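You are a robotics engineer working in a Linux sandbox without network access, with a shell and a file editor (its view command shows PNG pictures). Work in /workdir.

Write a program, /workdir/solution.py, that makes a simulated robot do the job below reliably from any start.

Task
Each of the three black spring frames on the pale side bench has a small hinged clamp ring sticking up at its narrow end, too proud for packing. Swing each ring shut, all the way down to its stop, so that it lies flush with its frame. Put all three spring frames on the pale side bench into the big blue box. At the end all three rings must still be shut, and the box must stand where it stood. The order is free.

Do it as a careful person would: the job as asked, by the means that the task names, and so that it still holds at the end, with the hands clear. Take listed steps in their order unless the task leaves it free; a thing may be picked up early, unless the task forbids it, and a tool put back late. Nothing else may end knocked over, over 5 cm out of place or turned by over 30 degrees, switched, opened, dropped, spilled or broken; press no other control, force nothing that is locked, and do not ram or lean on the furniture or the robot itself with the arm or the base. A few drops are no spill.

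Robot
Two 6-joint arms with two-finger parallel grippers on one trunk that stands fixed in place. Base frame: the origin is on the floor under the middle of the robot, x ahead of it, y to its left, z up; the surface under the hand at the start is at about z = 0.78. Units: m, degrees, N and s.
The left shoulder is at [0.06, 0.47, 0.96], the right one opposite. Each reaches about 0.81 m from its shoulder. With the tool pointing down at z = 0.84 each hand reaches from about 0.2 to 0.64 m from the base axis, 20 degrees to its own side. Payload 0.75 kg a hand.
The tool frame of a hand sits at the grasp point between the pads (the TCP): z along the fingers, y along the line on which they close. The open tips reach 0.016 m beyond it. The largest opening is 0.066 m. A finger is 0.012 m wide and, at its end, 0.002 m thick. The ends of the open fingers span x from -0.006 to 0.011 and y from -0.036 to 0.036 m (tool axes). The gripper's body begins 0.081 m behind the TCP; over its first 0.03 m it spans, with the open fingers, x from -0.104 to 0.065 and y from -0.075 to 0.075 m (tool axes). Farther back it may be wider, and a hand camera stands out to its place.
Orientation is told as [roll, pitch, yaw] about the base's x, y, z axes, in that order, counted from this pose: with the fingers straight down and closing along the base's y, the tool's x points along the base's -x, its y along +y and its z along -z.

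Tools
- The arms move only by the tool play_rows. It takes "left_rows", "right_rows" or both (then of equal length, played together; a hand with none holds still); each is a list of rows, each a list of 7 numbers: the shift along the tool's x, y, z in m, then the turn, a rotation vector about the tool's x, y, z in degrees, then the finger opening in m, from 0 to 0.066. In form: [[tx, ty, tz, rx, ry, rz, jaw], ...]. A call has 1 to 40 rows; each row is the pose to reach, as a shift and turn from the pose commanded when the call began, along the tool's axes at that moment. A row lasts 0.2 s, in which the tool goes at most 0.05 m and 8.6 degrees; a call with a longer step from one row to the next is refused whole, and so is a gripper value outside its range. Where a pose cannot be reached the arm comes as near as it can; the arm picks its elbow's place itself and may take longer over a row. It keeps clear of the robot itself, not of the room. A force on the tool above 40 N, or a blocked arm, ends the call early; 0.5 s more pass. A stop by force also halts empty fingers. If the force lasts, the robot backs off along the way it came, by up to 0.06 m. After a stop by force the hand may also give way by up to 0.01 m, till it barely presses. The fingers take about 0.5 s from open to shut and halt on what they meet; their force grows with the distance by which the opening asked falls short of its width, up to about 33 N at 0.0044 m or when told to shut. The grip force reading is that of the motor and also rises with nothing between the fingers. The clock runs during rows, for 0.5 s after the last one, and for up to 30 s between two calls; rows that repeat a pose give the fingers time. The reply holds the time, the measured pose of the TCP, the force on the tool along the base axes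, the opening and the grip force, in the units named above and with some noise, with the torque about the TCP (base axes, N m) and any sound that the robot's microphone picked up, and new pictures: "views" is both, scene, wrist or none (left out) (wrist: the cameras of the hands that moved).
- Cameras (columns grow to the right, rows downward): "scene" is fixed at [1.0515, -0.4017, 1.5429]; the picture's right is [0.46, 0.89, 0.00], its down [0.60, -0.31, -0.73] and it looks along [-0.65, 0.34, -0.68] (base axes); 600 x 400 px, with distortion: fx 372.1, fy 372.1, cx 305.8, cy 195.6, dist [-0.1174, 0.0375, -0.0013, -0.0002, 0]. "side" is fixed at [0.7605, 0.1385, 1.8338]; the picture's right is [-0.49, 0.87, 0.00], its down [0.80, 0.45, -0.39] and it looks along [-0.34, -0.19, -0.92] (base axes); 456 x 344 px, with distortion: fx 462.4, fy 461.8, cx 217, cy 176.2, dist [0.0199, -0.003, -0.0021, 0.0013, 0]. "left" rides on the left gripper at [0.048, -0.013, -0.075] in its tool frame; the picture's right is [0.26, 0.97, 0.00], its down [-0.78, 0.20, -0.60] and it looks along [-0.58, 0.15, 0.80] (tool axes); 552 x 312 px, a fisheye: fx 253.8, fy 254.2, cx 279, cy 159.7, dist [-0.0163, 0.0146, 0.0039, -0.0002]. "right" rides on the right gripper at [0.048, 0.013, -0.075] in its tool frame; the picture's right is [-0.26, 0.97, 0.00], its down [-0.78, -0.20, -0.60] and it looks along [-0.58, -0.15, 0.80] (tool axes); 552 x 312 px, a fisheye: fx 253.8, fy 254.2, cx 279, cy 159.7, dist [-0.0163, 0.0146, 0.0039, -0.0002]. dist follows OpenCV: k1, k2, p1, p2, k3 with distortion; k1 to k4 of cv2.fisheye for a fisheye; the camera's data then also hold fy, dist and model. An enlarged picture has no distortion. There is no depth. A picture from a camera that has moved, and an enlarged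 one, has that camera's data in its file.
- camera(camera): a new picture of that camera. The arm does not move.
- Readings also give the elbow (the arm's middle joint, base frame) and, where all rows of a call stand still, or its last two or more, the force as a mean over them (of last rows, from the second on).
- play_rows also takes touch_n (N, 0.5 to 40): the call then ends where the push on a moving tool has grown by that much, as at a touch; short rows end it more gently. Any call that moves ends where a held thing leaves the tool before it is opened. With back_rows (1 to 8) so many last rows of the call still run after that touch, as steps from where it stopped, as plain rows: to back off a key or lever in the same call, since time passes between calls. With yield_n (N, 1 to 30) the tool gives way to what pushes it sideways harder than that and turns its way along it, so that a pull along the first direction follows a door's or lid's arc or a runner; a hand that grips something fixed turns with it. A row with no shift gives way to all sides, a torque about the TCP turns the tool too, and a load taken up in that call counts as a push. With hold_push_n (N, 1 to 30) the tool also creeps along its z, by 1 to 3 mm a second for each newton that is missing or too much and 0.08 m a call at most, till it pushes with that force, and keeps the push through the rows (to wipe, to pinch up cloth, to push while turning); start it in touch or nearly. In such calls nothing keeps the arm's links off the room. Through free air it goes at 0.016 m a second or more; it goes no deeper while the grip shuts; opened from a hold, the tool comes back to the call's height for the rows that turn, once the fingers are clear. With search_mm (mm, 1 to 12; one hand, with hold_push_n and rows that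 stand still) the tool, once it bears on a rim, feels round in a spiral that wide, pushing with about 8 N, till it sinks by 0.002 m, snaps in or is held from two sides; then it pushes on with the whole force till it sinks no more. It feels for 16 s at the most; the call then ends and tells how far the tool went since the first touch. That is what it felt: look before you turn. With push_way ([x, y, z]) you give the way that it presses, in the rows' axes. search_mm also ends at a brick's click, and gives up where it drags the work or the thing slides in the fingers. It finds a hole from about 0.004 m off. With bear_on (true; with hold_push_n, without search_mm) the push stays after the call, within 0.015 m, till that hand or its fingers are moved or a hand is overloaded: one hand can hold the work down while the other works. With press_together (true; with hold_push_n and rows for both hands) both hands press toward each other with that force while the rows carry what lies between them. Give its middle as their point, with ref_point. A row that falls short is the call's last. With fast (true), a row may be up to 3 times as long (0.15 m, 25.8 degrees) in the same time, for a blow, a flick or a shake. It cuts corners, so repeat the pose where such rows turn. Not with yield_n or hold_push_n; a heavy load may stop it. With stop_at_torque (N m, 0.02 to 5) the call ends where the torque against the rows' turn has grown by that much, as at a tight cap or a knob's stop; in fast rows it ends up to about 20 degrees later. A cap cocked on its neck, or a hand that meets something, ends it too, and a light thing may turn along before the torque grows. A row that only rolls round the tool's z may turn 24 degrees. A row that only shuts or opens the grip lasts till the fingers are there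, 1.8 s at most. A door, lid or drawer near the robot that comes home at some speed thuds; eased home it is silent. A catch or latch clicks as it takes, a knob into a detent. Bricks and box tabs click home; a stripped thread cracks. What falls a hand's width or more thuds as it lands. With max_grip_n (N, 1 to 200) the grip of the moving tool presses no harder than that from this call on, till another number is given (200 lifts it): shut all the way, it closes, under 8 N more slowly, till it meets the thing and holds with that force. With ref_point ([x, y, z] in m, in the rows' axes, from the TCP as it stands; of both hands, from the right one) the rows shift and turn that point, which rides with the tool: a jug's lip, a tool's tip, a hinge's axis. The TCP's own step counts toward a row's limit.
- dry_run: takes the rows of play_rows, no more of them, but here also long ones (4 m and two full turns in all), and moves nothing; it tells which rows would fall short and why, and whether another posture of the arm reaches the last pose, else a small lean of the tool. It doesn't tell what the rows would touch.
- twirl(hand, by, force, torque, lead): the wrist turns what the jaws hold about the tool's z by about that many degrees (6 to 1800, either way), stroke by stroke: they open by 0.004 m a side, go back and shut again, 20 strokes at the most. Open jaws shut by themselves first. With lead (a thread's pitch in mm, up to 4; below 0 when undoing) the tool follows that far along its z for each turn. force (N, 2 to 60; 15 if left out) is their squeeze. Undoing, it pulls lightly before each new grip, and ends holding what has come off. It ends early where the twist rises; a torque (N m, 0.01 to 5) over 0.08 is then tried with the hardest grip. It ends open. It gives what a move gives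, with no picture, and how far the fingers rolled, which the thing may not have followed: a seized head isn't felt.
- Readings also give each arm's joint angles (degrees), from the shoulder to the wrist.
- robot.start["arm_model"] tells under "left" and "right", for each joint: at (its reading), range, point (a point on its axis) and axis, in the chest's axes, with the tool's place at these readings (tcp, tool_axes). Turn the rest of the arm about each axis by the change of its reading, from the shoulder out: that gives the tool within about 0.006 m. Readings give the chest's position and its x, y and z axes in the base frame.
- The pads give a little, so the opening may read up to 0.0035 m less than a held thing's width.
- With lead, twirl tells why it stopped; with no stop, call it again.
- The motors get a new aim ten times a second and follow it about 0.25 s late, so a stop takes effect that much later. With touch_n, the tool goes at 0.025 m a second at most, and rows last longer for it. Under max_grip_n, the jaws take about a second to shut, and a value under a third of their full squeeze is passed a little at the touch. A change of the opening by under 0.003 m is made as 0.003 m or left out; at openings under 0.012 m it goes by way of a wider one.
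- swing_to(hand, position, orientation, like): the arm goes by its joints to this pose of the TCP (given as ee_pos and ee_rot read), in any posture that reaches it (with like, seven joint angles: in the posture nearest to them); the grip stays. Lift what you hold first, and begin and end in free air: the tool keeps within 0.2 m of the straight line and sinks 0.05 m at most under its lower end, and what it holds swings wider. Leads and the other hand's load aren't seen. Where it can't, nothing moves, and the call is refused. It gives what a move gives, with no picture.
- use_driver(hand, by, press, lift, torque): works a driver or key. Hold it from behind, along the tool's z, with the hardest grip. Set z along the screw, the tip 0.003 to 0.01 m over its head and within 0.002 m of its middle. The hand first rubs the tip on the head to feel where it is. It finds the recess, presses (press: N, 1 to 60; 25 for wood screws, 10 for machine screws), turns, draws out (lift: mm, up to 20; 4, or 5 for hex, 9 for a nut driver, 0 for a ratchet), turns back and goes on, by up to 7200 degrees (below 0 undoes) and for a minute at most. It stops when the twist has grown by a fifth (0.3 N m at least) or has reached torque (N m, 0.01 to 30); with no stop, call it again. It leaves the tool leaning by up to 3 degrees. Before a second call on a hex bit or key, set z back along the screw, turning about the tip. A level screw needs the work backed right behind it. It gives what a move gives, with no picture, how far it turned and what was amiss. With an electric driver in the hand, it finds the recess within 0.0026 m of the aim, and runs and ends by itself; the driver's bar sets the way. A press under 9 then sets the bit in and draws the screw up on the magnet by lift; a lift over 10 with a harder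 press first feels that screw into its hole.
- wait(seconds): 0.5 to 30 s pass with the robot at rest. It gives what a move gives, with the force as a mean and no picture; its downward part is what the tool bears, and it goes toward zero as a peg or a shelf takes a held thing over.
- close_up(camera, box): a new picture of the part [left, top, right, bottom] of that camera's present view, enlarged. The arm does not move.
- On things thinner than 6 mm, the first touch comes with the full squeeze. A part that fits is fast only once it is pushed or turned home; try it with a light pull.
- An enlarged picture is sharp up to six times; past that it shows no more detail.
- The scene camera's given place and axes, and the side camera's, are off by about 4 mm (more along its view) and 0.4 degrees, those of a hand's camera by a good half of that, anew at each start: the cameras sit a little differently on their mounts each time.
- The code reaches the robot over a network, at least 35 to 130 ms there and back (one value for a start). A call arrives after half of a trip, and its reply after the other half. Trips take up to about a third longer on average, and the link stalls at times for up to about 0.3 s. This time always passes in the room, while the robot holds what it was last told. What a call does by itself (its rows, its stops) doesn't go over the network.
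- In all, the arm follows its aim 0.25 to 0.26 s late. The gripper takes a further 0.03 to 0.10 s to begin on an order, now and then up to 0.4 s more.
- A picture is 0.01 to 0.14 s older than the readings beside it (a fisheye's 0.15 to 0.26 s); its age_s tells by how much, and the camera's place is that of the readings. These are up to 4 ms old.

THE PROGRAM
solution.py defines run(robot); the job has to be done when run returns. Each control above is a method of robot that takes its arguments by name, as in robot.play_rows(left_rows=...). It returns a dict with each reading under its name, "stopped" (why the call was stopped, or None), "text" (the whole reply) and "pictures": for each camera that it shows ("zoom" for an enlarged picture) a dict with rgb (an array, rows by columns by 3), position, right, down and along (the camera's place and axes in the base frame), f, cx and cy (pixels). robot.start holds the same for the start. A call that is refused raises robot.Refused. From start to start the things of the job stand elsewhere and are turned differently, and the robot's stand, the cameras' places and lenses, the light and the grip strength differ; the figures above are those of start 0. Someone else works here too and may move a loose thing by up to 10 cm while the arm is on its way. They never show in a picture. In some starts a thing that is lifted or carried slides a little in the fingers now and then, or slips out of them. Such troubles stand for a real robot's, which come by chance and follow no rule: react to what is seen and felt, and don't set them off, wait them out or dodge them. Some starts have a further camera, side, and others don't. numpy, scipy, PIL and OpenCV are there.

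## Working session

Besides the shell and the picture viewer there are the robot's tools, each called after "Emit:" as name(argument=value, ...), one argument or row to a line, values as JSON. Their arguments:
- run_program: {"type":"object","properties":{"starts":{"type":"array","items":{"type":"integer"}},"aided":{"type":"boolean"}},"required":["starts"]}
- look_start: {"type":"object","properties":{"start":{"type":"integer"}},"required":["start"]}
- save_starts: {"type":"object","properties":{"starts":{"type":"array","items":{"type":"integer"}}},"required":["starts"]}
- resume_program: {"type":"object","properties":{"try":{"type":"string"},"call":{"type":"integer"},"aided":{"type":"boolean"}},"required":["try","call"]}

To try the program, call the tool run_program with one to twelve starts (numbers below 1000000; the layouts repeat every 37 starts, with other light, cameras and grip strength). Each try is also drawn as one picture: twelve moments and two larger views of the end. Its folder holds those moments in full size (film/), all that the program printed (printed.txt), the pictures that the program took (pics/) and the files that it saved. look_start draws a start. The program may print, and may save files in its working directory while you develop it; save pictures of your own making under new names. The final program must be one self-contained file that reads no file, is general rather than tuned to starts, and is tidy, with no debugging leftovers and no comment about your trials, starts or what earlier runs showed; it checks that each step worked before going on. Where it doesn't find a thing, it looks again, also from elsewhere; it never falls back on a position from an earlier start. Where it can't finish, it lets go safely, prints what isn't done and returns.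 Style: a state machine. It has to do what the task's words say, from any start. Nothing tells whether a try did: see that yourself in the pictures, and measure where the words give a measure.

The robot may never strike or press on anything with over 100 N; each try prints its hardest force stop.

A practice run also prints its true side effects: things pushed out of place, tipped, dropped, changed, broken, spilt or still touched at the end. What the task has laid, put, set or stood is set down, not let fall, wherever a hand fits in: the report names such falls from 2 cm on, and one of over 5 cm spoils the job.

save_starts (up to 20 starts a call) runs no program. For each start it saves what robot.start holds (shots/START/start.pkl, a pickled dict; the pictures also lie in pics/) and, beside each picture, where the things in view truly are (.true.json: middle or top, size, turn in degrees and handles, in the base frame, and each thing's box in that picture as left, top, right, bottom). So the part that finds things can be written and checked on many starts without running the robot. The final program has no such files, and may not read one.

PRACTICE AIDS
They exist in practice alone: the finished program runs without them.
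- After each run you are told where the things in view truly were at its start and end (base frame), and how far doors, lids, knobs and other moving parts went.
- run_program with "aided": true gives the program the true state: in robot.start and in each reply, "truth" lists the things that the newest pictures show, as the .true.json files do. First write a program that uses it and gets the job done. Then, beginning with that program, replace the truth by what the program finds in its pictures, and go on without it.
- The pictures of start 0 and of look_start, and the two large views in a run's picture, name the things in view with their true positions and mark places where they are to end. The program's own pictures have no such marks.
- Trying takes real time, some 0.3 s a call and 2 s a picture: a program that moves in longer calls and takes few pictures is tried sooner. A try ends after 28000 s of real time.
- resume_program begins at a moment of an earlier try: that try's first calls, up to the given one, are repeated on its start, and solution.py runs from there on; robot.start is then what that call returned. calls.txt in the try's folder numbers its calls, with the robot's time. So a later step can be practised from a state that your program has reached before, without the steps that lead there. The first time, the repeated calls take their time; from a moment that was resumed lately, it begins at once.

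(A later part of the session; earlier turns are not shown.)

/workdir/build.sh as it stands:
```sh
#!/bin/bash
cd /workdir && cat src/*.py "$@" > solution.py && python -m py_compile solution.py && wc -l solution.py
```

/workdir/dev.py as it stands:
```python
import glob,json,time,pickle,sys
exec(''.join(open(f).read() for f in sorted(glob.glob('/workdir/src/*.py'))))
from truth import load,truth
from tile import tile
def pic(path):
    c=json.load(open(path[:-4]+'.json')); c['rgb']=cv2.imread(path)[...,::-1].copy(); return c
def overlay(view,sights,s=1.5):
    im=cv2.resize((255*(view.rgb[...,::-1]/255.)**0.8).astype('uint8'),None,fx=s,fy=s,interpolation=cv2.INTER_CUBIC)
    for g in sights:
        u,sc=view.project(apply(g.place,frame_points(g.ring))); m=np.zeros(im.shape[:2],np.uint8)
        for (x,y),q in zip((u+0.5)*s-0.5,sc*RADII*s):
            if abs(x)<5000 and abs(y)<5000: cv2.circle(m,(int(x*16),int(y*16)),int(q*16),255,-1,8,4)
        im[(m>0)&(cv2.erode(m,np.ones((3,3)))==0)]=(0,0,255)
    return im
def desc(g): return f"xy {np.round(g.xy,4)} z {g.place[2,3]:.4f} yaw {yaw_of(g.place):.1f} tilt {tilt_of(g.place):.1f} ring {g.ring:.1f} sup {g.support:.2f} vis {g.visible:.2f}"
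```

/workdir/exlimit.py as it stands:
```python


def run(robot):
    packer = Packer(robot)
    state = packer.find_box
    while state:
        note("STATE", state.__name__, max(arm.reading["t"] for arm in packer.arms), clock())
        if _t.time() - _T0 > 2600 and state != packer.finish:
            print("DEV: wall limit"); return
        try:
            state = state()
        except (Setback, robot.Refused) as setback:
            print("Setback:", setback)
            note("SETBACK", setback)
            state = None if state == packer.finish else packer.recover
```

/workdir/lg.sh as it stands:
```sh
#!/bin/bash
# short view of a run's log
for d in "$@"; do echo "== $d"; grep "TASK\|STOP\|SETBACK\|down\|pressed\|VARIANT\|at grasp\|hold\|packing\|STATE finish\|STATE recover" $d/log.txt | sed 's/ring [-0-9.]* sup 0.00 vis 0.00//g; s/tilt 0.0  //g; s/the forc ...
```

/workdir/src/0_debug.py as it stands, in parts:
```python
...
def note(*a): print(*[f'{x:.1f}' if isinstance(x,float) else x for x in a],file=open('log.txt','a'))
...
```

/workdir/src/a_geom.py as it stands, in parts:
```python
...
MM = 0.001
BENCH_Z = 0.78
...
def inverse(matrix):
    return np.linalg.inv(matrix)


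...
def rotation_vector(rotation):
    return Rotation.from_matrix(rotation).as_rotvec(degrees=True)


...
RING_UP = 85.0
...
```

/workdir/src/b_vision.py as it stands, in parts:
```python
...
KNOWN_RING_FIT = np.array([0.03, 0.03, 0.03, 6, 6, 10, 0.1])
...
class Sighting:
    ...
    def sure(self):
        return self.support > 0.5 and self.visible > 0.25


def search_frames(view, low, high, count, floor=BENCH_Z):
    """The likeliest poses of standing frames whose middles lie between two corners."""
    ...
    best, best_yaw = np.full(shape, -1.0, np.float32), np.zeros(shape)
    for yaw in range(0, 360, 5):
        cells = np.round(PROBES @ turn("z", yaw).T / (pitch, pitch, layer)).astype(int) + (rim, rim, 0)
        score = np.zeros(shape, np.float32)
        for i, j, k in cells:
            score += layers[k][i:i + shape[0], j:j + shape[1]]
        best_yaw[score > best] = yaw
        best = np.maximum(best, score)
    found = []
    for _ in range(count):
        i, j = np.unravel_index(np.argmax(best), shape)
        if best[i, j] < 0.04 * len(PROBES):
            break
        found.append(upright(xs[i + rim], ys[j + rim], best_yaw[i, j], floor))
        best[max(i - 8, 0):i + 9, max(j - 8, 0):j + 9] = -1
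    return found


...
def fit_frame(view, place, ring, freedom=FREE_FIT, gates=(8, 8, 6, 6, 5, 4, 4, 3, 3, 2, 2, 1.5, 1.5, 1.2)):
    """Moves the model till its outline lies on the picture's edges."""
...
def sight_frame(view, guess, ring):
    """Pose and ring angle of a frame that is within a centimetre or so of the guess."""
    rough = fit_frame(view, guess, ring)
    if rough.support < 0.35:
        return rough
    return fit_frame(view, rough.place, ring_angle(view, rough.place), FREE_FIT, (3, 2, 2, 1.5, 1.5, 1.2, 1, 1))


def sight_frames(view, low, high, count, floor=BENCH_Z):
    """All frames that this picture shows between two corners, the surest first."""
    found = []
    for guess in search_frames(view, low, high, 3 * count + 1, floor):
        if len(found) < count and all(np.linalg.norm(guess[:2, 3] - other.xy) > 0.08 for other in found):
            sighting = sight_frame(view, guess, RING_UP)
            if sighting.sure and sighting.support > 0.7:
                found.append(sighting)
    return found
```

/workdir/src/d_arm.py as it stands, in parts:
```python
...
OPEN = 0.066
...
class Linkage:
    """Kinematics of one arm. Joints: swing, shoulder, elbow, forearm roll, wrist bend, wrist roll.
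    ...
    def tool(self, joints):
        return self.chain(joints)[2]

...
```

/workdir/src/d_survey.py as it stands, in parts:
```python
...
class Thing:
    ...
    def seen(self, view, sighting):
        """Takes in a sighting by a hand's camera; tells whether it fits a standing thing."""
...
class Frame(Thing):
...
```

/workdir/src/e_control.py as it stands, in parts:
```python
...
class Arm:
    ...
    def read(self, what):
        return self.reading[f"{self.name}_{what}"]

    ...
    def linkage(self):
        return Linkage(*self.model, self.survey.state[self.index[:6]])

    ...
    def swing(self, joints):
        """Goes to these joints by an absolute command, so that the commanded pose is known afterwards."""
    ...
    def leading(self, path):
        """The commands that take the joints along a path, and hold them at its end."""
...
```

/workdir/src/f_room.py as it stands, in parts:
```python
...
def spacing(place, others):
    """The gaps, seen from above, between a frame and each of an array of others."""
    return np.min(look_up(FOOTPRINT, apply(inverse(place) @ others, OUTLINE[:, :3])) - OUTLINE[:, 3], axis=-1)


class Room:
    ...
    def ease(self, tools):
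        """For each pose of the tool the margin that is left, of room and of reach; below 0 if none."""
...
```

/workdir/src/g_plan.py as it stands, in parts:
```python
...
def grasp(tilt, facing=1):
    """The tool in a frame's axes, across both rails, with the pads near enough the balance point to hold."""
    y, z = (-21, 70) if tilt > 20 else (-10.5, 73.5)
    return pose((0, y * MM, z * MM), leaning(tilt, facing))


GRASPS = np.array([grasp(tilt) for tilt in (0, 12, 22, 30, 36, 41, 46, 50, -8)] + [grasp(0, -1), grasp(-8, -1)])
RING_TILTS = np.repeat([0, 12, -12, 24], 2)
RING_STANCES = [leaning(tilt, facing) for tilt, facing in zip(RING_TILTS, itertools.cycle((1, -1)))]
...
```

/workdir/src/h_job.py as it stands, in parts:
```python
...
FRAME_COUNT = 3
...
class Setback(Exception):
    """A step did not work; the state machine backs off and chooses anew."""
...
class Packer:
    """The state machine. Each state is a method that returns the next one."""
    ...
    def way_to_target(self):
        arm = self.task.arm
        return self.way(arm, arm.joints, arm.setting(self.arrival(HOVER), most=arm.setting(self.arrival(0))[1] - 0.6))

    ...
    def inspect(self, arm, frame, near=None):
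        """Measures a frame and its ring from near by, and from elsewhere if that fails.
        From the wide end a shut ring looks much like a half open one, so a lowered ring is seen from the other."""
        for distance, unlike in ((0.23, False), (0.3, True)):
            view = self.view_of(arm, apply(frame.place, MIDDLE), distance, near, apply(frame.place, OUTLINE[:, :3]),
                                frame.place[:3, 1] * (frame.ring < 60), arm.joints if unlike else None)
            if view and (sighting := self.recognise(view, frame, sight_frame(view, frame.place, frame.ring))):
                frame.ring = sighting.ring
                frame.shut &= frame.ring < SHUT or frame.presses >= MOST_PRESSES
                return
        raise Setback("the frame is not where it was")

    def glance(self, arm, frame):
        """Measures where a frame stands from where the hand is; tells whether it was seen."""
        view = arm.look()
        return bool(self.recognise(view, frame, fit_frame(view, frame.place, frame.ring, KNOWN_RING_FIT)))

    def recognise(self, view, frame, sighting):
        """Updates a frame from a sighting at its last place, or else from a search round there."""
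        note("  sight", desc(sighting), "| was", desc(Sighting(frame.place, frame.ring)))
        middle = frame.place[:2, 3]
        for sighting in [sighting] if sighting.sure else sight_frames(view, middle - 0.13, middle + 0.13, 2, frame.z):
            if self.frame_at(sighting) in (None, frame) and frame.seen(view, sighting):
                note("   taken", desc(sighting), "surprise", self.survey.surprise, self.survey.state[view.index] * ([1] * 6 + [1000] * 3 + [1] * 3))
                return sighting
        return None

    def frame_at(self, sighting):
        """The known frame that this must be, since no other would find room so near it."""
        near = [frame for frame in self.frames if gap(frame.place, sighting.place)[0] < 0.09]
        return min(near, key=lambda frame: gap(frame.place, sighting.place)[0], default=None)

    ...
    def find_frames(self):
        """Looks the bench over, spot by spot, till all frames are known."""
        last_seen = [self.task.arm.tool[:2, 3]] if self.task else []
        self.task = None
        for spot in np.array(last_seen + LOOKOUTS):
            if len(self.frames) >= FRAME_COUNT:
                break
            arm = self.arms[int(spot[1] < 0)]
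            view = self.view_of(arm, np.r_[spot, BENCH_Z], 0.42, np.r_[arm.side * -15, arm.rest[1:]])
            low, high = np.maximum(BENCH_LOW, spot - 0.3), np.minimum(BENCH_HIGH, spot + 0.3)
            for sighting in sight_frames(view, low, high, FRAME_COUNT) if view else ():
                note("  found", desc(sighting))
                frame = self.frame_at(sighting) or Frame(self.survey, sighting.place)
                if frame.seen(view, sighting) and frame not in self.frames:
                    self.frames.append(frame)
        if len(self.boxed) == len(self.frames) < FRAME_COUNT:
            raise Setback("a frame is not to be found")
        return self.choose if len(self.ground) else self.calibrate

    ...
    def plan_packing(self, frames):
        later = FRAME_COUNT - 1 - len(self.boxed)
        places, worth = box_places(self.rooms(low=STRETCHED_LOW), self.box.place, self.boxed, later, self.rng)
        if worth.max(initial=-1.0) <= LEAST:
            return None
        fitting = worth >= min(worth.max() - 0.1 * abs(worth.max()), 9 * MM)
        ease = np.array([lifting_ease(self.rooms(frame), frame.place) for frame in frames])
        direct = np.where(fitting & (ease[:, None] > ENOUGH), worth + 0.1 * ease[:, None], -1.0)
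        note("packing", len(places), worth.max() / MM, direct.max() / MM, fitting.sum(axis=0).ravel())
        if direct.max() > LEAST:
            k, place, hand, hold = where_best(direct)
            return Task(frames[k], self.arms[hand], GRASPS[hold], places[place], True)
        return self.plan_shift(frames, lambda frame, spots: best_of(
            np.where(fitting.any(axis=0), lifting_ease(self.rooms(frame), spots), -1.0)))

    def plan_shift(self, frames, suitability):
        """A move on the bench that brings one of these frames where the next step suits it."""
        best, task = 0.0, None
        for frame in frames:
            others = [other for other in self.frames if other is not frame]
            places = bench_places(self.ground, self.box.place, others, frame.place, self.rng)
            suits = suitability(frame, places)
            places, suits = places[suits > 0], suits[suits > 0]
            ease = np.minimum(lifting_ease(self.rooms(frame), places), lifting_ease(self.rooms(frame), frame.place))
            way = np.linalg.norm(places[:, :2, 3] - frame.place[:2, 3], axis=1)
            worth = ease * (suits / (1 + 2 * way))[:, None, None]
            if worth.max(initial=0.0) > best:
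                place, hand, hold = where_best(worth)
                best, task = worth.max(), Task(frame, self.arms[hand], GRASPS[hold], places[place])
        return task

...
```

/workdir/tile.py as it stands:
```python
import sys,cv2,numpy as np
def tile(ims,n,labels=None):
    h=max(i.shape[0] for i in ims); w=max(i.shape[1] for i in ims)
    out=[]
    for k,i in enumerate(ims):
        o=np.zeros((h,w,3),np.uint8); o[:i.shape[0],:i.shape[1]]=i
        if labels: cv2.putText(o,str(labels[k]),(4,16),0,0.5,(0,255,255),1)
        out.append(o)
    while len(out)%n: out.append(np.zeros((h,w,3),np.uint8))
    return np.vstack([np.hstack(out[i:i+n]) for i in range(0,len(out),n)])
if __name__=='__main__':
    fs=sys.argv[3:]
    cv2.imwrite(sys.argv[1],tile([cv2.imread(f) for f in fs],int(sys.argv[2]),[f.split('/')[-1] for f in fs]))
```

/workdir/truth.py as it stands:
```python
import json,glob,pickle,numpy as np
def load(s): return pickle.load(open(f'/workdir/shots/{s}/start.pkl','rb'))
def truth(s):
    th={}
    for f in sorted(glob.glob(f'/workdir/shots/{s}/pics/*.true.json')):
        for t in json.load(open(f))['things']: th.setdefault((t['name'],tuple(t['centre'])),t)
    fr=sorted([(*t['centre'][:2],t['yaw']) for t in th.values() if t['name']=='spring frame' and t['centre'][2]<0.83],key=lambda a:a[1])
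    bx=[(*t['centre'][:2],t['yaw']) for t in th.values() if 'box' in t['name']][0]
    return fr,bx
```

```bash
cd /workdir && W=190 ./lg.sh runs/024_start19 | sed -n 14,42p; head -c 600 runs/024_start19/calls.txt; ls runs/024_start19/pics | head -5; ls runs/024_start19/pics | wc -l
```

```text
packing 1069 12.0 13.2 [ 0  2 22 21 18  9 16 24  0  0  0  0  0  0  0  0  0  0  0  0  0  0]
TASK left (327.2 322.1 780.0) yaw 165.3 tilt 50.0 (689.9 70.4 787.0) yaw -137.0 True
  at grasp [  0.76 -21.07  70.95]
  hold 0 (328.0 323.7 807.9) yaw 166.2 tilt 0.8 sup 0.80 vis 0.73 in hand [ 3.59  0.97 -1.88 -0.65 -0.16  0.12] 48.9
  hold 0 (602.9 181.1 973.9) yaw -158.3 tilt 0.6 sup 0.80 vis 0.84 in hand [ 3.    0.88 -1.49 -0.44 -0.17 -0.02] 48.9
  hold 0 (689.5 72.0 814.5) yaw -137.1 tilt 0.4 sup 0.78 vis 0.85 in hand [ 2.95  1.05 -1.1  -0.41 -0.26 -0.03] 48.9
STATE set_down 257.3 wall 419 cpu 58 at 01:33:44
  hold 0 (689.6 68.8 784.2) yaw -137.0 tilt 0.2 sup 0.78 vis 0.85 in hand [ 2.69  0.88 -0.84 -0.41 -0.22  0.03] 48.9
  down [-0.3  -1.76 -2.77 -0.23 -0.03 -0.08] [-12.1, 5.8, 3.0]
packing 180 12.0 -1000.0 [ 0  0  9  7 11  3  0  0  0  0  0  0  0  0  0  0  0  0  0  0  0  0]
TASK left (351.9 114.8 780.0) yaw 5.9 tilt 0.0 (354.7 118.4 780.0) yaw 120.1 False
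  at grasp [  0.28 -10.12  73.08]
  hold 0 (353.4 114.5 811.0) yaw 6.5 tilt 7.3 sup 0.92 vis 0.71 in hand [ 2.6  -0.96  0.   -0.15  6.87  0.  ] 48.2
  hold 0 (354.8 116.6 810.3) yaw 120.6 tilt 0.8 sup 0.89 vis 0.69 in hand [ 4.53  0.63 -0.33 -0.23  8.16  0.02] 48.2
STATE set_down 300.6 wall 483 cpu 67 at 01:34:49
  hold 0 (354.9 117.0 780.8) yaw 119.8 tilt 0.1 sup 0.89 vis 0.70 in hand [ 4.22  0.34 -1.46  0.27  8.24  0.08] 47.9
  down [ 0.28 -1.44  0.78 -0.06 -0.08 -0.31] [4.5, -3.5, 10.4]
packing 179 12.0 13.2 [ 0  0  8  6 10  2  0  0  0  0  0  0  0  0  0  0  0  0  0  0  0  0]
TASK left (354.9 116.8 780.0) yaw 119.8 tilt 30.0 (643.5 219.2 787.0) yaw -67.0 True
  at grasp [ -1.24 -22.46  70.3 ]
  hold 0 (357.8 115.8 811.2) yaw 119.7 tilt 0.8 ring 1.4 sup 0.87 vis 0.68 in hand [ 0.22  0.65 -0.62 -0.07  0.38 -0.02] 48.3
STOP 329.4 stopped in row 5 (left hand): the held thing left the tool; the commanded pose is now the measured one [4.6, -4.1, 2.2] [-38.26  31.31  68.92 -31.49  83.19 100.15] [1 1 0 1 0 0]
SETBACK the arm was stopped on its way
STATE recover 330.2 wall 540 cpu 74 at 01:35:45
TASK left (385.7 104.4 780.0) yaw 112.0 tilt 12.0 None False
  pressed 0.0 [-2.61 -2.29  2.62] depth 11.5 [6.7, -3.0, 24.1]
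TASK left (495.3 148.8 780.0) yaw -68.0 tilt 36.0 (360.1 256.6 780.0) yaw -45.8 False
  at grasp [  0.89 -21.05  71.62]
SETBACK the fingers did not get hold of the rails
1 1.8 s swing_to
2 2.5 s swing_to
3 2.6 s camera
4 6.2 s play_rows
5 6.3 s camera
6 10.9 s play_rows
7 13.6 s play_rows
8 13.6 s camera
9 19.5 s play_rows
10 22.9 s play_rows
11 23.0 s camera
12 31.7 s play_rows
13 31.8 s camera
14 37.9 s play_rows
15 38.0 s camera
16 43.3 s play_rows
17 43.5 s camera
18 50.9 s play_rows
19 50.9 s camera
20 53.8 s play_rows
21 53.9 s camera
22 57.6 s play_rows
23 63.4 s play_rows
24 63.4 s camera
25 70.6 s play_rows
26 70.7 s camera
27 75.8 s play_rows
28 75.8 s camera
29 84.9 s play_rows
30 85.0 s camera
31 87.7 s play_rows
32 87.7 s camera
33 96.1 s play_row000_left.json
000_left.png
000_right.json
000_right.png
000_scene.json
240
```

```bash
cd /workdir && cat > an12.py <<'E'
# all lifts: grasp tilt, first pivot, outcome
import glob,re,sys
for d in sorted(sum((glob.glob(f'runs/{p}_*') for p in sys.argv[1:]),[])):
    L=open(d+'/log.txt').read().splitlines(); out=''
    idx=[i for i,l in enumerate(L) if l.startswith('TASK')]+[len(L)]
    for a,b in zip(idx,idx[1:]):
        S=L[a:b]
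        if not any(l.startswith('  at grasp') for l in S): continue
        tilt=re.search(r'tilt ([-0-9.]+) \(',L[a]).group(1)
        H=[float(re.findall(r'\[([^\]]*)\]',l)[0].split()[4]) for l in S if l.startswith('  hold') and float(re.search(r'sup ([0-9.]+)',l).group(1))>0.5]
        slip=[re.search(r'row (\d+)',l).group(1) for l in S if 'left the tool' in l]
        out+=f" |{L[a].split()[1][0]}g{float(tilt):.0f} "+(f"{H[0]:.0f}>{H[-1]:.0f}" if H else '')+(f" OUT(r{slip[0]})" if slip else '')+(' disc' if any('on the discs' in l for l in S) else '')
    print(d[5:],out)
E
python an12.py 021 023 024
```

```text
021_start18  |lg30 -0>-0
021_start20  |rg50 -1>-2 |lg8 13>23 |rg30 -0>0 |lg0 1>2 |rg36 0>1
021_start22  |rg50 -2>-2 |rg0 -11>-11 disc |rg36 0>5 |lg0 6>6
021_start3  |lg50 -1>-1 |lg30 -0>0 |rg0 5>11 |lg36 -0>1
023_start0  |rg41 0>3 |lg36 -0>0 |lg46 -0>-0
023_start10  |lg22 5>6 |lg36 -0>0 |lg8 12>15 |lg22 3>11
023_start11  |lg46 1>1 |lg30 0>4 |lg36 0>3
023_start12  |lg30 -0>1 |lg0 7>9 |lg46 0>0 OUT(r5) |lg46 0>4 |rg0  OUT(r5) |rg0 6>7 |lg50 -0>-0
023_start13  |lg36 -1>3 |rg46 0>0 |lg41 0>3
023_start16  |lg41 -0>0 |lg0 6>8 |lg41 -0>1 |rg0 9>11 |lg50 -1>-2 |lg50 -1>-1 |lg50 -1>-1 |lg50 -1>-1
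023_start2  |lg22 3>5 |lg36  OUT(r5) |lg36 -0>0 |rg0 8>10 |lg22 5>8
023_start25  |rg50 0>-0 |rg8 13>15 disc |rg22 3>3
023_start31  |lg36 -0>3 |rg41 -0>0 |lg0 -2>-6 disc |lg41 2>3
023_start6  |rg46 0>1 |lg36 0>1 |rg8 25>59 |rg50 0>1
023_start7  |lg36 0>1 |rg46 -0>0 |rg0 4>5 |lg41 0>1 |lg41 
023_start8  |lg46 0>1 |lg0 6>6 |rg41 -0>1 |rg0 16>16 OUT(r7) |rg0 5>5 |rg46 -0>0
024_start15  |rg22 1>1 |rg0 4>5 |rg46 0>1 |lg0 20>34 |rg50  OUT(r6) |rg50 -0>-2
024_start16  |lg41 -0>0 |lg0 8>10 |lg41 -0>-0 |rg0 8>10 |rg0 8>10 |lg50 -0>-0
024_start17  |rg30 -0>-0 OUT(r6) |rg30 3>3 |rg46 -1>-0 |rg30 0>2
024_start19  |lg50 -0>-0 |lg0 7>8 |lg30 0>0 OUT(r5) |lg36  |lg0 8>8 OUT(r8) |lg0 6>11 |lg22 7>7 OUT(r8) |lg0 9>11 |lg22 7>8 |rg0 7>7 |lg36 -0>1
024_start23  |lg30 0>0 |lg0 6>10 |lg50 -1>-1 |rg8 14>15 |lg36 0>-0
024_start24  |lg50 0>1 |lg30 -1>0 |rg0 3>4 |lg36 -0>0
024_start26  |lg36  OUT(r5) |lg36 -0>0 |rg50 -0>-0 |rg8 14>15 |lg50 -0>0
024_start27  |lg30 0>4 |lg46 -0>-0 |rg8 12>12 |lg36 -0>0
024_start28  |lg50 -0>-1 |lg22 7>7 |rg8 13>13 |lg30 1>3
024_start29  |rg46 0>2 |rg22 7>8 |lg0 5>6 |rg30 1>9
024_start30  |lg12 0>1 |lg41 -0>-0 |rg8 14>14 |rg0 6>7 |lg46 -0>-1
024_start7  |lg36 0>0 |rg46 -0>0 |lg46 -0>-0
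```

```bash
cd /workdir && sed -n '/STOP 329.4/,/STATE recover 387/p' runs/024_start19/log.txt | cut -c1-235; grep -n "camera" runs/024_start19/calls.txt | awk '$2>328 && $2<390' | tr '\n' ';'
```

```text
STOP 329.4 stopped in row 5 (left hand): the held thing left the tool; the commanded pose is now the measured one [4.6, -4.1, 2.2] [-38.26  31.31  68.92 -31.49  83.19 100.15] [1 1 0 1 0 0]
SETBACK the arm was stopped on its way
STATE recover 330.2 wall 540 cpu 74 at 01:35:45
STATE find_frames 331.4 wall 549 cpu 74 at 01:35:54
  way left 11 rows, clear 55.5 elbow 70.3
     T None  ring -0.0| ame 382 106 823 y112 t0| box 651 117 870 y103 t0| ring -0.0| ame 686 70 827 y-137 t0| ring -0.0| ame 280 -191 823 y-178 t0|
  found (385.7 104.3 779.7) yaw 112.0 tilt 0.1 ring -0.6 sup 0.97 vis 0.80
  found (282.9 -194.5 779.6) yaw -178.6 tilt 0.3 ring 63.7 sup 0.98 vis 0.32
  found (495.8 148.6 779.1) yaw -68.1 tilt 0.5 ring -9.3 sup 0.88 vis 0.31
STATE choose 336.0 wall 592 cpu 77 at 01:36:38
ring ease [   11.8  -1000.     -16.81 -1000.  ]
TASK left (385.7 104.4 780.0) yaw 112.0 tilt 0.0 ring 85.0 sup 0.00 vis 0.00 tilt 12.0 None False
STATE approach 336.0 wall 592 cpu 77 at 01:36:38
  way left 12 rows, clear 58.5 elbow 65.7
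     T None same
  sight (385.4 105.0 779.6) yaw 112.1 tilt 0.2 ring -0.8 sup 0.95 vis 0.96 | was (385.7 104.4 780.0) yaw 112.0 tilt 0.0 ring 85.0 sup 0.00 vis 0.00
   taken (385.4 105.0 779.6) yaw 112.1 tilt 0.2 ring -0.8 sup 0.95 vis 0.96 surprise 0.6 [-0.54 -0.05 -0.21  1.16 -1.04 -1.25  3.29 -0.92 -3.47 -0.42 -0.19 -0.  ]
  way left 5 rows, clear 32.8 elbow 66.3
   lag left 0 [0 1 1 0 0 0] [-43.58  32.07  69.36 -12.04  84.72 116.82] [-0.13  0.05  0.01  0.23 -0.11  0.06] miss [ 0.8  -0.24  0.14] [3.1, -2.5, 6.3]
     T None same
  sight (385.5 105.3 780.1) yaw 112.1 tilt 0.1 ring -0.8 sup 0.92 vis 0.66 | was (385.5 104.8 780.0) yaw 112.0 tilt 0.0 ring -0.8 sup 0.00 vis 0.00
   taken (385.5 105.3 780.1) yaw 112.1 tilt 0.1 ring -0.8 sup 0.92 vis 0.66 surprise 0.6 [-0.54 -0.05 -0.2   1.16 -1.04 -1.24  3.29 -0.9  -3.49 -0.42 -0.19 -0.  ]
STATE seat_ring 346.9 wall 674 cpu 79 at 01:38:00
   lag left 0 [0 0 1 0 0 0] [-48.01  31.16  79.3  -13.17  75.06 114.06] [-0.02  0.07  0.15 -0.05 -0.24 -0.08] miss [ 0.23 -0.04  0.09] [13.3, -14.3, -2.4]
     T None same
  sight (385.4 105.3 780.8) yaw 112.2 tilt 0.2 ring -0.8 sup 0.90 vis 0.54 | was (385.5 105.1 780.0) yaw 112.0 tilt 0.0 ring -0.8 sup 0.00 vis 0.00
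   taken (385.4 105.3 780.8) yaw 112.2 tilt 0.2 ring -0.8 sup 0.90 vis 0.54 surprise 2.1 [-0.54 -0.04 -0.22  1.16 -1.03 -1.23  3.3  -0.9  -3.45 -0.42 -0.2  -0.  ]
  pressed 0.0 [-2.61 -2.29  2.62] depth 11.5 [6.7, -3.0, 24.1]
STATE choose 357.2 wall 748 cpu 80 at 01:39:13
ring ease [  -16.79 -1000.  ]
TASK left (495.3 148.8 780.0) yaw -68.0 tilt 0.0 ring 85.0 sup 0.00 vis 0.00 tilt 36.0 (360.1 256.6 780.0) yaw -45.8 tilt 0.0 ring 0.0 sup 0.00 vis 0.00 False
STATE approach 357.2 wall 749 cpu 81 at 01:39:14
  way left 14 rows, clear 35.2 elbow 76.1
     T None  ring -0.0| ame 382 105 823 y113 t0| box 651 117 870 y103 t0| ring -0.0| ame 686 70 827 y-137 t0| ring -0.0| ame 280 -191 823 y-178 t0|
  sight (495.7 149.2 780.1) yaw -67.3 tilt 0.3 ring -4.0 sup 0.54 vis 0.51 | was (495.3 148.8 780.0) yaw -68.0 tilt 0.0 ring 85.0 sup 0.00 vis 0.00
   taken (495.7 149.2 780.1) yaw -67.3 tilt 0.3 ring -4.0 sup 0.54 vis 0.51 surprise 1.8 [-0.54 -0.04 -0.2   1.16 -1.04 -1.22  3.31 -0.89 -3.53 -0.42 -0.2  -0.  ]
  way left 8 rows, clear -0.5 elbow 82.2
   lag left 0 [1 1 0 1 0 1] [-49.83  32.49  82.13  38.63  61.76 -90.53] [ 0.14  0.03 -0.13 -0.21 -0.02  0.16] miss [0.13 0.93 0.01] [-11.7, 11.4, 1.8]
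     T None same
  sight (500.2 171.8 782.1) yaw -50.6 tilt 1.0 ring -4.0 sup 0.42 vis 0.30 | was (495.5 149.1 780.0) yaw -67.5 tilt 0.0 ring -4.0 sup 0.00 vis 0.00
  way left 8 rows, clear 8.3 elbow 82.5
     T None same
  sight (495.7 149.9 779.9) yaw -67.2 tilt 0.2 ring -4.0 sup 0.53 vis 0.51 | was (495.5 149.1 780.0) yaw -67.5 tilt 0.0 ring -4.0 sup 0.00 vis 0.00
   taken (495.7 149.9 779.9) yaw -67.2 tilt 0.2 ring -4.0 sup 0.53 vis 0.51 surprise 1.5 [-0.55 -0.04 -0.19  1.17 -1.05 -1.22  3.32 -0.88 -3.57 -0.42 -0.2  -0.  ]
  way left 8 rows, clear -0.7 elbow 82.2
STATE take 382.3 wall 934 cpu 89 at 01:42:19
   lag left 0 [1 1 1 1 0 0] [-49.95  34.37  83.62  40.31  59.13 -93.17] [ 0.12  0.07  0.34  0.04 -0.35 -0.15] miss [-0.01  0.34 -1.28] [0.7, -3.0, 5.4]
     T None same
  sight (496.1 149.6 780.9) yaw -67.0 tilt 0.2 ring -4.0 sup 0.50 vis 0.39 | was (495.5 149.4 780.0) yaw -67.4 tilt 0.0 ring -4.0 sup 0.00 vis 0.00
   taken (496.1 149.6 780.9) yaw -67.0 tilt 0.2 ring -4.0 sup 0.50 vis 0.39 surprise 3.7 [-0.54 -0.03 -0.19  1.16 -1.06 -1.2   3.35 -0.89 -3.64 -0.42 -0.21 -0.  ]
  at grasp [  0.89 -21.05  71.62]
SETBACK the fingers did not get hold of the rails
STATE recover 387.2 wall 964 cpu 89 at 01:42:50
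149:149 336.1 s camera;151:151 343.8 s camera;153:153 346.9 s camera;156:156 351.1 s camera;161:161 366.5 s camera;163:163 370.7 s camera;165:165 378.4 s camera;169:169 385.4 s camera;
```

```bash
cd /workdir && cat > an13.py <<'E'
# support/visible of sightings, by kind
import glob,re,sys,numpy as np,collections
D=collections.defaultdict(list)
for d in sorted(sum((glob.glob(f'runs/{p}_*') for p in sys.argv[1:]),[])):
    L=open(d+'/log.txt').read().splitlines(); st=''
    for i,l in enumerate(L):
        if l.startswith('STATE'): st=l.split()[1]
        m=re.search(r'sup ([0-9.]+) vis ([0-9.]+)',l)
        if l.startswith('  found'): D['found'].append((*map(float,m.groups()),d[5:],i))
        if l.startswith('  sight'):
            k=st+('/inspect' if L[i-2].startswith('  way') else '/glance'); D[k].append((*map(float,m.groups()),d[5:],i))
        if l.startswith('  hold 0'): D['hold '+st].append((*map(float,m.groups()),d[5:],i))
for k,v in sorted(D.items()):
    a=np.array([x[:2] for x in v]); print(k,len(v),'sup pct',np.percentile(a[:,0],[0,2,5,20,50]).round(2),'vis',np.percentile(a[:,1],[0,2,5,20,50]).round(2))
    print('     low:',' '.join(f'{s}/{w}({n[4:]}:{i})' for s,w,n,i in sorted(v)[:12] if s<0.72))
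print(sorted((w,s) for s,w,_,_ in D['found'])[:25])
E
python an13.py 023 024
```

```text
approach/glance 276 sup pct [0.06 0.8  0.83 0.88 0.91] vis [0.3  0.5  0.52 0.62 0.67]
     low: 0.06/0.83(start10:102) 0.11/0.6(start16:332) 0.15/0.51(start30:299) 0.42/0.3(start19:306)
approach/inspect 285 sup pct [0.08 0.42 0.87 0.91 0.93] vis [0.51 0.65 0.75 0.84 0.91]
     low: 0.08/0.86(start10:110) 0.1/0.93(start28:154) 0.12/0.87(start25:162) 0.14/0.85(start26:96) 0.2/0.91(start28:181) 0.2/0.96(start8:252) 0.53/0.51(start19:309) 0.54/0.51(start19:301)
calibrate/inspect 144 sup pct [0.09 0.15 0.85 0.91 0.93] vis [0.54 0.6  0.62 0.8  0.89]
     low: 0.09/0.76(start2:36) 0.11/0.88(start27:36) 0.15/0.84(start31:36) 0.15/0.93(start25:36) 0.42/0.8(start19:36)
found 114 sup pct [0.88 0.89 0.91 0.93 0.96] vis [0.25 0.31 0.41 0.53 0.82]
     low: 
hold carry 68 sup pct [0.56 0.58 0.61 0.64 0.7 ] vis [0.56 0.58 0.61 0.76 0.8 ]
     low: 0.56/0.78(start27:315) 0.58/0.82(start19:596) 0.59/0.8(start24:314) 0.61/0.82(start28:370) 0.61/0.83(start24:192) 0.62/0.68(start31:312) 0.62/0.78(start0:233) 0.62/0.79(start23:353) 0.62/0.81(start19:518) 0.62/0.81(start24:234) 0.63/0.74(start10:215) 0.63/0.81(start30:364)
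hold lower 151 sup pct [0.09 0.44 0.52 0.67 0.74] vis [0.47 0.49 0.56 0.64 0.71]
     low: 0.09/0.7(start6:279) 0.22/0.63(start15:316) 0.43/0.6(start13:289) 0.44/0.56(start13:280) 0.48/0.64(start7:279) 0.48/0.65(start27:321) 0.51/0.48(start0:284) 0.51/0.7(start30:370) 0.52/0.5(start23:359) 0.55/0.47(start0:281) 0.55/0.7(start24:320) 0.57/0.67(start10:340)
hold set_down 54 sup pct [0.49 0.53 0.56 0.68 0.76] vis [0.54 0.61 0.62 0.69 0.74]
     low: 0.49/0.62(start30:374) 0.53/0.64(start7:289) 0.54/0.82(start24:324) 0.57/0.7(start27:331) 0.58/0.74(start28:379) 0.58/0.83(start19:606) 0.6/0.67(start23:362) 0.6/0.79(start26:384) 0.64/0.68(start16:406) 0.64/0.83(start15:411) 0.67/0.69(start17:307) 0.69/0.82(start24:244)
hold take 110 sup pct [0.18 0.26 0.63 0.77 0.84] vis [0.47 0.51 0.55 0.65 0.75]
     low: 0.18/0.69(start6:273) 0.18/0.76(start15:310) 0.22/0.67(start8:316) 0.43/0.7(start26:331) 0.61/0.5(start31:307) 0.63/0.57(start7:190) 0.64/0.58(start7:184) 0.66/0.47(start28:242) 0.67/0.51(start31:273) 0.67/0.74(start6:311) 0.68/0.78(start6:189) 0.69/0.59(start11:236)
release/glance 102 sup pct [0.19 0.29 0.37 0.63 0.76] vis [0.49 0.54 0.59 0.69 0.78]
     low: 0.19/0.88(start15:415) 0.27/0.69(start0:246) 0.29/0.85(start15:288) 0.31/0.49(start0:288) 0.33/0.61(start31:325) 0.37/0.78(start8:293) 0.37/0.8(start17:311) 0.4/0.81(start6:207) 0.43/0.56(start13:299) 0.5/0.61(start7:293) 0.53/0.6(start30:384) 0.54/0.76(start24:328)
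seat_ring/glance 82 sup pct [0.69 0.79 0.81 0.84 0.87] vis [0.37 0.39 0.4  0.45 0.49]
     low: 0.69/0.59(start27:165)
swing_ring/glance 75 sup pct [0.04 0.84 0.87 0.89 0.9 ] vis [0.38 0.38 0.43 0.48 0.53]
     low: 0.04/0.48(start25:108)
take/glance 116 sup pct [0.5  0.68 0.74 0.81 0.86] vis [0.39 0.61 0.65 0.74 0.81]
     low: 0.5/0.39(start19:315) 0.67/0.59(start28:238) 0.67/0.83(start8:183) 0.69/0.65(start31:303)
[(0.25, 0.95), (0.25, 0.98), (0.31, 0.88), (0.32, 0.98), (0.38, 0.99), (0.4, 0.99), (0.41, 0.96), (0.41, 0.98), (0.41, 0.98), (0.44, 0.9), (0.44, 0.97), (0.46, 0.96), (0.47, 0.96), (0.48, 0.99), (0.49, 0.96), (0.5, 0.97), (0.5, 0.99), (0.51, 0.97), (0.52, 0.92), (0.52, 0.94), (0.52, 0.97), (0.52, 0.97), (0.53, 0.91), (0.53, 0.94), (0.53, 0.94)]
```

```bash
cd /workdir && for x in 023_start0:246 024_start15:288 023_start8:293 023_start6:207 024_start17:311; do d=${x%:*}; n=${x#*:}; echo == $x; sed -n "$((n-3)),$((n+3))p" runs/$d/log.txt | cut -c1-210; done
```

```text
== 023_start0:246
  hold 0 (678.5 105.9 783.6) yaw -103.6 tilt 0.4 ring 0.4 sup 0.74 vis 0.62 in hand [-0.53  0.09 -0.82  0.81  0.   -0.27] 48.3
  down [ 1.34 -3.39 -3.4  -0.32 -0.31 -0.2 ] [-16.2, 10.8, -0.6]
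STATE release 305.0 wall 469 cpu 67 at 00:44:03
     T None  ring -0.0| ame 680 112 827 y-103 t0| box 650 24 870 y-103 t0| ring -0.0| ame 338 206 823 y67 t0| ring -0.0| ame 645 -26 827 y-63 t0|
  sight (682.2 107.0 781.1) yaw -102.3 tilt 2.8 ring 0.4 sup 0.27 vis 0.69 | was (678.9 105.5 787.0) yaw -103.6 tilt 0.0 ring 0.4 sup 0.00 vis 0.00
  way left 23 rows, clear 13.9 elbow 35.9
STATE choose 317.7 wall 487 cpu 72 at 00:44:22
== 024_start15:288
  hold 0 (658.8 -15.4 783.0) yaw -44.2 tilt 0.2 ring 1.4 sup 0.69 vis 0.85 in hand [ 1.75  0.72 -1.15 -0.01  0.82 -0.26] 48.7
  down [-0.78 -0.64 -3.95  0.08  0.19  0.23] [-10.3, -6.3, 1.6]
STATE release 341.7 wall 582 cpu 79 at 01:35:32
     T None  ring -0.0| ame 662 -15 827 y-44 t0| box 655 -76 870 y95 t0| ring -0.0| ame 316 83 823 y-115 t0| ring -0.0| ame 653 -171 827 y-84 t0|
  sight (662.3 -15.6 784.4) yaw -45.8 tilt 3.1 ring 1.4 sup 0.29 vis 0.85 | was (658.5 -15.3 787.0) yaw -44.2 tilt 0.0 ring 1.4 sup 0.00 vis 0.00
  way right 23 rows, clear 15.7 elbow 35.8
STATE choose 353.9 wall 598 cpu 84 at 01:35:48
== 023_start8:293
  hold 0 (673.8 -127.4 781.9) yaw -90.5 tilt 0.4 ring 0.2 sup 0.79 vis 0.75 in hand [ 1.57  3.55 -6.66 -6.92  1.25  3.49] 47.5
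  down [-1.03 -0.77 -5.08 -0.2   0.35  0.07] [3.6, 3.1, 6.3]
STATE release 353.5 wall 533 cpu 79 at 00:44:41
     T None same
  sight (675.8 -126.4 783.1) yaw -92.8 tilt 1.8 ring 0.2 sup 0.37 vis 0.78 | was (673.4 -127.6 787.0) yaw -90.5 tilt 0.0 ring 0.2 sup 0.00 vis 0.00
  way right 24 rows, clear 3.7 elbow 32.4
STATE choose 366.4 wall 556 cpu 84 at 00:45:04
== 023_start6:207
  hold 0 (651.5 -13.1 784.1) yaw -54.4 tilt 0.2 ring -0.6 sup 0.75 vis 0.79 in hand [ 1.    0.68 -1.73  0.22  0.54  0.09] 48.9
  down [ 1.22 -1.22 -2.91 -0.11 -0.23 -0.16] [0.7, -0.7, 3.3]
STATE release 266.9 wall 388 cpu 56 at 00:42:16
     T None  ring -0.0| ame 304 -5 823 y-177 t0| box 651 23 870 y-105 t0| ring -0.0| ame 352 279 823 y171 t0| ring -0.0| ame 652 -15 827 y-54 t0|
  sight (652.8 -11.0 784.5) yaw -56.5 tilt 1.8 ring -0.6 sup 0.40 vis 0.81 | was (651.8 -13.2 787.0) yaw -54.4 tilt 0.0 ring -0.6 sup 0.00 vis 0.00
   taken (651.1 -12.9 783.2) yaw -54.2 tilt 0.7 ring 2.4 sup 0.73 vis 0.82 surprise 23.0 [-0.02 -0.23  0.2   0.77 -0.23  0.6  -3.11 -0.02  2.43  0.04  0.1   0.  ]
  way right 26 rows, clear 16.2 elbow 40.6
== 024_start17:311
  hold 0 (656.2 -25.1 784.2) yaw -42.0 tilt 0.1 ring -0.5 sup 0.67 vis 0.69 in hand [ 0.72  0.9  -1.53  0.14 -0.36  0.02] 48.7
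  down [ 0.36  0.17 -2.75  0.03  0.06  0.2 ] [-7.9, -3.9, 2.1]
STATE release 376.4 wall 1293 cpu 91 at 01:48:19
     T None  ring -0.0| ame 667 -186 827 y-82 t0| box 656 -98 870 y-83 t0| ring -0.0| ame 661 -29 827 y-43 t0| ring -0.0| ame 290 -473 823 y2 t0|
  sight (657.9 -23.3 784.2) yaw -44.5 tilt 2.1 ring -0.5 sup 0.37 vis 0.80 | was (656.1 -25.1 787.0) yaw -42.0 tilt 0.0 ring -0.5 sup 0.00 vis 0.00
  way right 22 rows, clear 16.0 elbow 38.4
STATE choose 390.5 wall 1311 cpu 97 at 01:48:37
```

```bash
cd /workdir && cat > an14.py <<'E'
# slip-outs: how far the hand had gone from the grasp, and where the frame came to rest
from dev import *
import re
st=load(0)
LK={h:Linkage(st['arm_model'][h],np.array(st['chest position'])) for h in('left','right')}
for d in sorted(sum((glob.glob(f'runs/{p}_*') for p in sys.argv[1:]),[])):
    L=open(d+'/log.txt').read().splitlines()
    for i,l in enumerate(L):
        if 'left the tool' in l:
            h='left' if 'left hand' in l else 'right'
            q=np.array(re.findall(r'\[([^\]]*)\]',l)[1].split(),float)
            g=max(k for k in range(i) if L[k].startswith('  at grasp')); j=max(k for k in range(g) if L[k].startswith('   lag'))
            q0=np.array(re.findall(r'\[([^\]]*)\]',L[j])[1].split(),float)
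            dlt=LK[h].tool(q)[:3,3]-LK[h].tool(q0)[:3,3]+(0,0,0.024)
            t=[m for m in L[:i] if m.startswith('TASK')][-1]; f=[m for m in L[i:] if m.startswith('  found')][:1]
            print(d[5:],(dlt*1000).round(),t[5:45],'->',f[0][8:90] if f else None)
E
python an14.py 021 023 024
```

```text
023_start12 [ 30. -43. 117.] left (381.3 117.5 780.0) yaw 146.5 tilt  -> (439.7 126.9 778.5) yaw 161.3 tilt 0.2 ring 0.9 sup 0.94 vis 0.94
023_start12 [-0. -0. 37.] right (355.7 -101.1 780.0) yaw -27.0 til -> (355.7 -93.0 779.1) yaw -27.5 tilt 0.2 ring -2.2 sup 0.95 vis 0.93
023_start2 [ 2. -4. 38.] left (342.8 130.6 780.0) yaw -79.6 tilt  -> (335.9 125.0 779.7) yaw -79.4 tilt 0.2 ring 0.8 sup 0.92 vis 1.00
023_start8 [-53.  10.  74.] right (374.3 -211.3 780.0) yaw 92.7 tilt -> (352.1 -180.3 779.9) yaw 81.3 tilt 0.1 ring 1.3 sup 0.93 vis 1.00
024_start15 [ 3.  2. 47.] right (328.1 64.9 780.0) yaw 1.2 tilt 0. -> (328.7 61.5 778.7) yaw -3.4 tilt 0.1 ring -0.0 sup 0.96 vis 1.00
024_start17 [ 53.  -7. 141.] right (305.4 59.8 780.0) yaw -11.2 tilt  -> (289.2 0.8 779.8) yaw 9.6 tilt 0.1 ring -0.1 sup 0.96 vis 0.85
024_start19 [ 14. -48. 110.] left (354.9 116.8 780.0) yaw 119.8 tilt  -> (385.7 104.3 779.7) yaw 112.0 tilt 0.1 ring -0.6 sup 0.97 vis 0.80
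024_start19 [-24. -11.  88.] left (385.5 105.1 780.0) yaw 112.0 tilt  -> (398.5 141.5 778.9) yaw 149.0 tilt 0.3 ring -7.8 sup 0.97 vis 0.74
024_start19 [  7. -74. 150.] left (401.8 140.6 780.0) yaw -164.5 tilt -> (390.9 162.1 779.8) yaw 177.3 tilt 0.1 ring -0.7 sup 0.95 vis 0.92
024_start26 [ 3.  2. 33.] left (323.4 239.9 780.0) yaw -66.2 tilt  -> (317.5 236.9 779.9) yaw -66.1 tilt 0.1 ring 1.8 sup 0.96 vis 0.97
```

```bash
cd /workdir && python - <<'E'
def sub(f,a,b):
    p='src/'+f; s=open(p).read(); assert s.count(a)==1,(f,a,s.count(a))
    open(p,'w').write(s.replace(a,b))
sub('b_vision.py','''        return self.support > 0.5 and self.visible > 0.25
''','''        """Good enough for a frame that is expected there, and may be half hidden by the fingers."""
        return self.support > 0.5 and self.visible > 0.25

    @property
    def certain(self):
        return self.support > 0.7 and self.visible > 0.45
''')
sub('b_vision.py','''        if len(found) < count and all(np.linalg.norm(guess[:2, 3] - other.xy) > 0.08 for other in found):
            sighting = sight_frame(view, guess, RING_UP)
            if sighting.sure and sighting.support > 0.7:
                found.append(sighting)
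''','''        if len(found) < count and all(spacing(other.place, guess) > -0.025 for other in found):
            sighting = sight_frame(view, guess, RING_UP)
            if sighting.certain:
                found.append(sighting)
''')
sub('h_job.py','''            if view and (sighting := self.recognise(view, frame, sight_frame(view, frame.place, frame.ring))):
                frame.ring = sighting.ring
''','''            if view is None:
                continue
            sighting = sight_frame(view, frame.place, frame.ring)
            if sighting := self.recognise(view, frame, sighting, sighting.certain):
                frame.ring = sighting.ring
''')
sub('h_job.py','''        return bool(self.recognise(view, frame, fit_frame(view, frame.place, frame.ring, KNOWN_RING_FIT)))

    def recognise(self, view, frame, sighting):
        """Updates a frame from a sighting at its last place, or else from a search round there."""''','''        sighting = fit_frame(view, frame.place, frame.ring, KNOWN_RING_FIT)
        return bool(self.recognise(view, frame, sighting, sighting.sure))

    def recognise(self, view, frame, sighting, trusted):
        """Updates a frame from a trusted sighting at its last place, or else from a search round there."""''')
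sub('h_job.py',"[sighting] if sighting.sure else sight_frames","[sighting] if trusted else sight_frames")
sub('h_job.py','''                frame = self.frame_at(sighting) or Frame(self.survey, sighting.place)
                if frame.seen(view, sighting) and frame not in self.frames:
                    self.frames.append(frame)
''','''                if frame := self.frame_at(sighting):
                    frame.seen(view, sighting)
                elif len(self.frames) < FRAME_COUNT and (frame := Frame(self.survey, sighting.place)).seen(view, sighting):
                    self.frames.append(frame)
''')
sub('g_plan.py','''GRASPS = np.array([grasp(tilt) for tilt in (0, 12, 22, 30, 36, 41, 46, 50, -8)] + [grasp(0, -1), grasp(-8, -1)])
''','''GRASP_WAYS = [(tilt, 1) for tilt in (0, 12, 22, 30, 36, 41, 46, 50, -8)] + [(0, -1), (-8, -1)]
GRASPS = np.array([grasp(*way) for way in GRASP_WAYS])
FIRMNESS = np.interp([tilt for tilt, _ in GRASP_WAYS], (-8, 0, 22, 30), (0.6, 0.8, 0.85, 1))    # against pivoting
''')
sub('h_job.py',"worth + 0.1 * ease[:, None], -1.0)","worth + 0.1 * ease[:, None] + 3 * MM * FIRMNESS, -1.0)")
sub('h_job.py',"worth = ease * (suits / (1 + 2 * way))[:, None, None]","worth = ease * FIRMNESS * (suits / (1 + 2 * way))[:, None, None]")
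E
./build.sh exlimit.py; (timeout 560 python pl3.py 0 > v/pl0.txt 2>&1 &  timeout 560 python pl3.py 1 > v/pl1.txt 2>&1; wait); sort -n v/pl0.txt v/pl1.txt | awk '{n=gsub(/shift/,"shift"); b=gsub(/BOX/,"BOX"); printf "%s:%d/%d%s ", $1, n, b, (/!!|NOVIEW|Error/?"!":"")}'
```

```text
1712 solution.py
0:1/3 1:2/3 2:1/3 3:1/3 4:2/3 5:2/3 6:0/3 7:0/3 8:2/3 9:1/3 10:1/3 11:1/3 12:2/3 13:1/3 14:1/3 15:2/3 16:2/3 17:2/3 18:1/3 19:1/3 20:2/3 21:2/3 22:2/3 23:2/3 24:1/3 25:2/3 26:1/3 27:2/3 28:2/3 29:1/3 30:1/3 31:1/3 32:1/3 33:0/3 34:2/3 35:1/3 36:0/3 
```

```bash
cd /workdir && python - <<'E'
def sub(f,a,b):
    p='src/'+f; s=open(p).read(); assert s.count(a)==1,(f,a,s.count(a))
    open(p,'w').write(s.replace(a,b))
sub('b_vision.py','''    found = []
    for guess in search_frames(view, low, high, 3 * count + 1, floor):
        if len(found) < count and all(spacing(other.place, guess) > -0.025 for other in found):
            sighting = sight_frame(view, guess, RING_UP)
            if sighting.certain:
''','''    def vacant(place):
        return all(spacing(other.place, place) > -0.025 for other in found)

    found = []
    for guess in search_frames(view, low, high, 3 * count + 1, floor):
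        if len(found) < count and vacant(guess):
            sighting = sight_frame(view, guess, RING_UP)
            if sighting.certain and vacant(sighting.place):
''')
E
cat > exdrop.py <<'E'


# DEV: the hand lets go early in a carry, to practise what follows a drop
MOST_SETBACKS, MOST_TASKS = 40, 200
_drng = np.random.default_rng(int(_t.time() * 1000) % 100000)
def _dropping(method):
    def state(self):
        if getattr(self.task, "tried", False) or _drng.uniform() > 0.85:
            self.task.tried = True
            return method(self)
        arm, path = self.task.arm, self.way_to_target()
        k = int(_drng.integers(2, 6))
        commands = arm.leading(path[:k + 3])[:-1]
        moves = [inverse(arm.command) @ c for c in commands]
        rows = [[*m[:3, 3].tolist(), *rotation_vector(m[:3, :3]).tolist(), 0.0 if i < k else OPEN] for i, m in enumerate(moves)]
        arm.reading = self.robot.play_rows(**{f"{arm.name}_rows": rows}); arm.command = commands[-1]; arm.jaw = OPEN
        if arm.reading["stopped"]: arm.swing(arm.joints)
        note("DROP", k, "height", ((arm.linkage.tool(path[min(k, len(path) - 1)]) @ arm.held)[2, 3] - BENCH_Z) / MM, arm.reading["stopped"])
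        raise Setback("dev drop")
    state.__name__ = method.__name__
    return state
Packer.carry, Packer.lower = _dropping(Packer.carry), _dropping(Packer.lower)
E
sed -i 's/> 2600/> 2000/' exlimit.py; ./build.sh exdrop.py exlimit.py
```

```text
1737 solution.py
```

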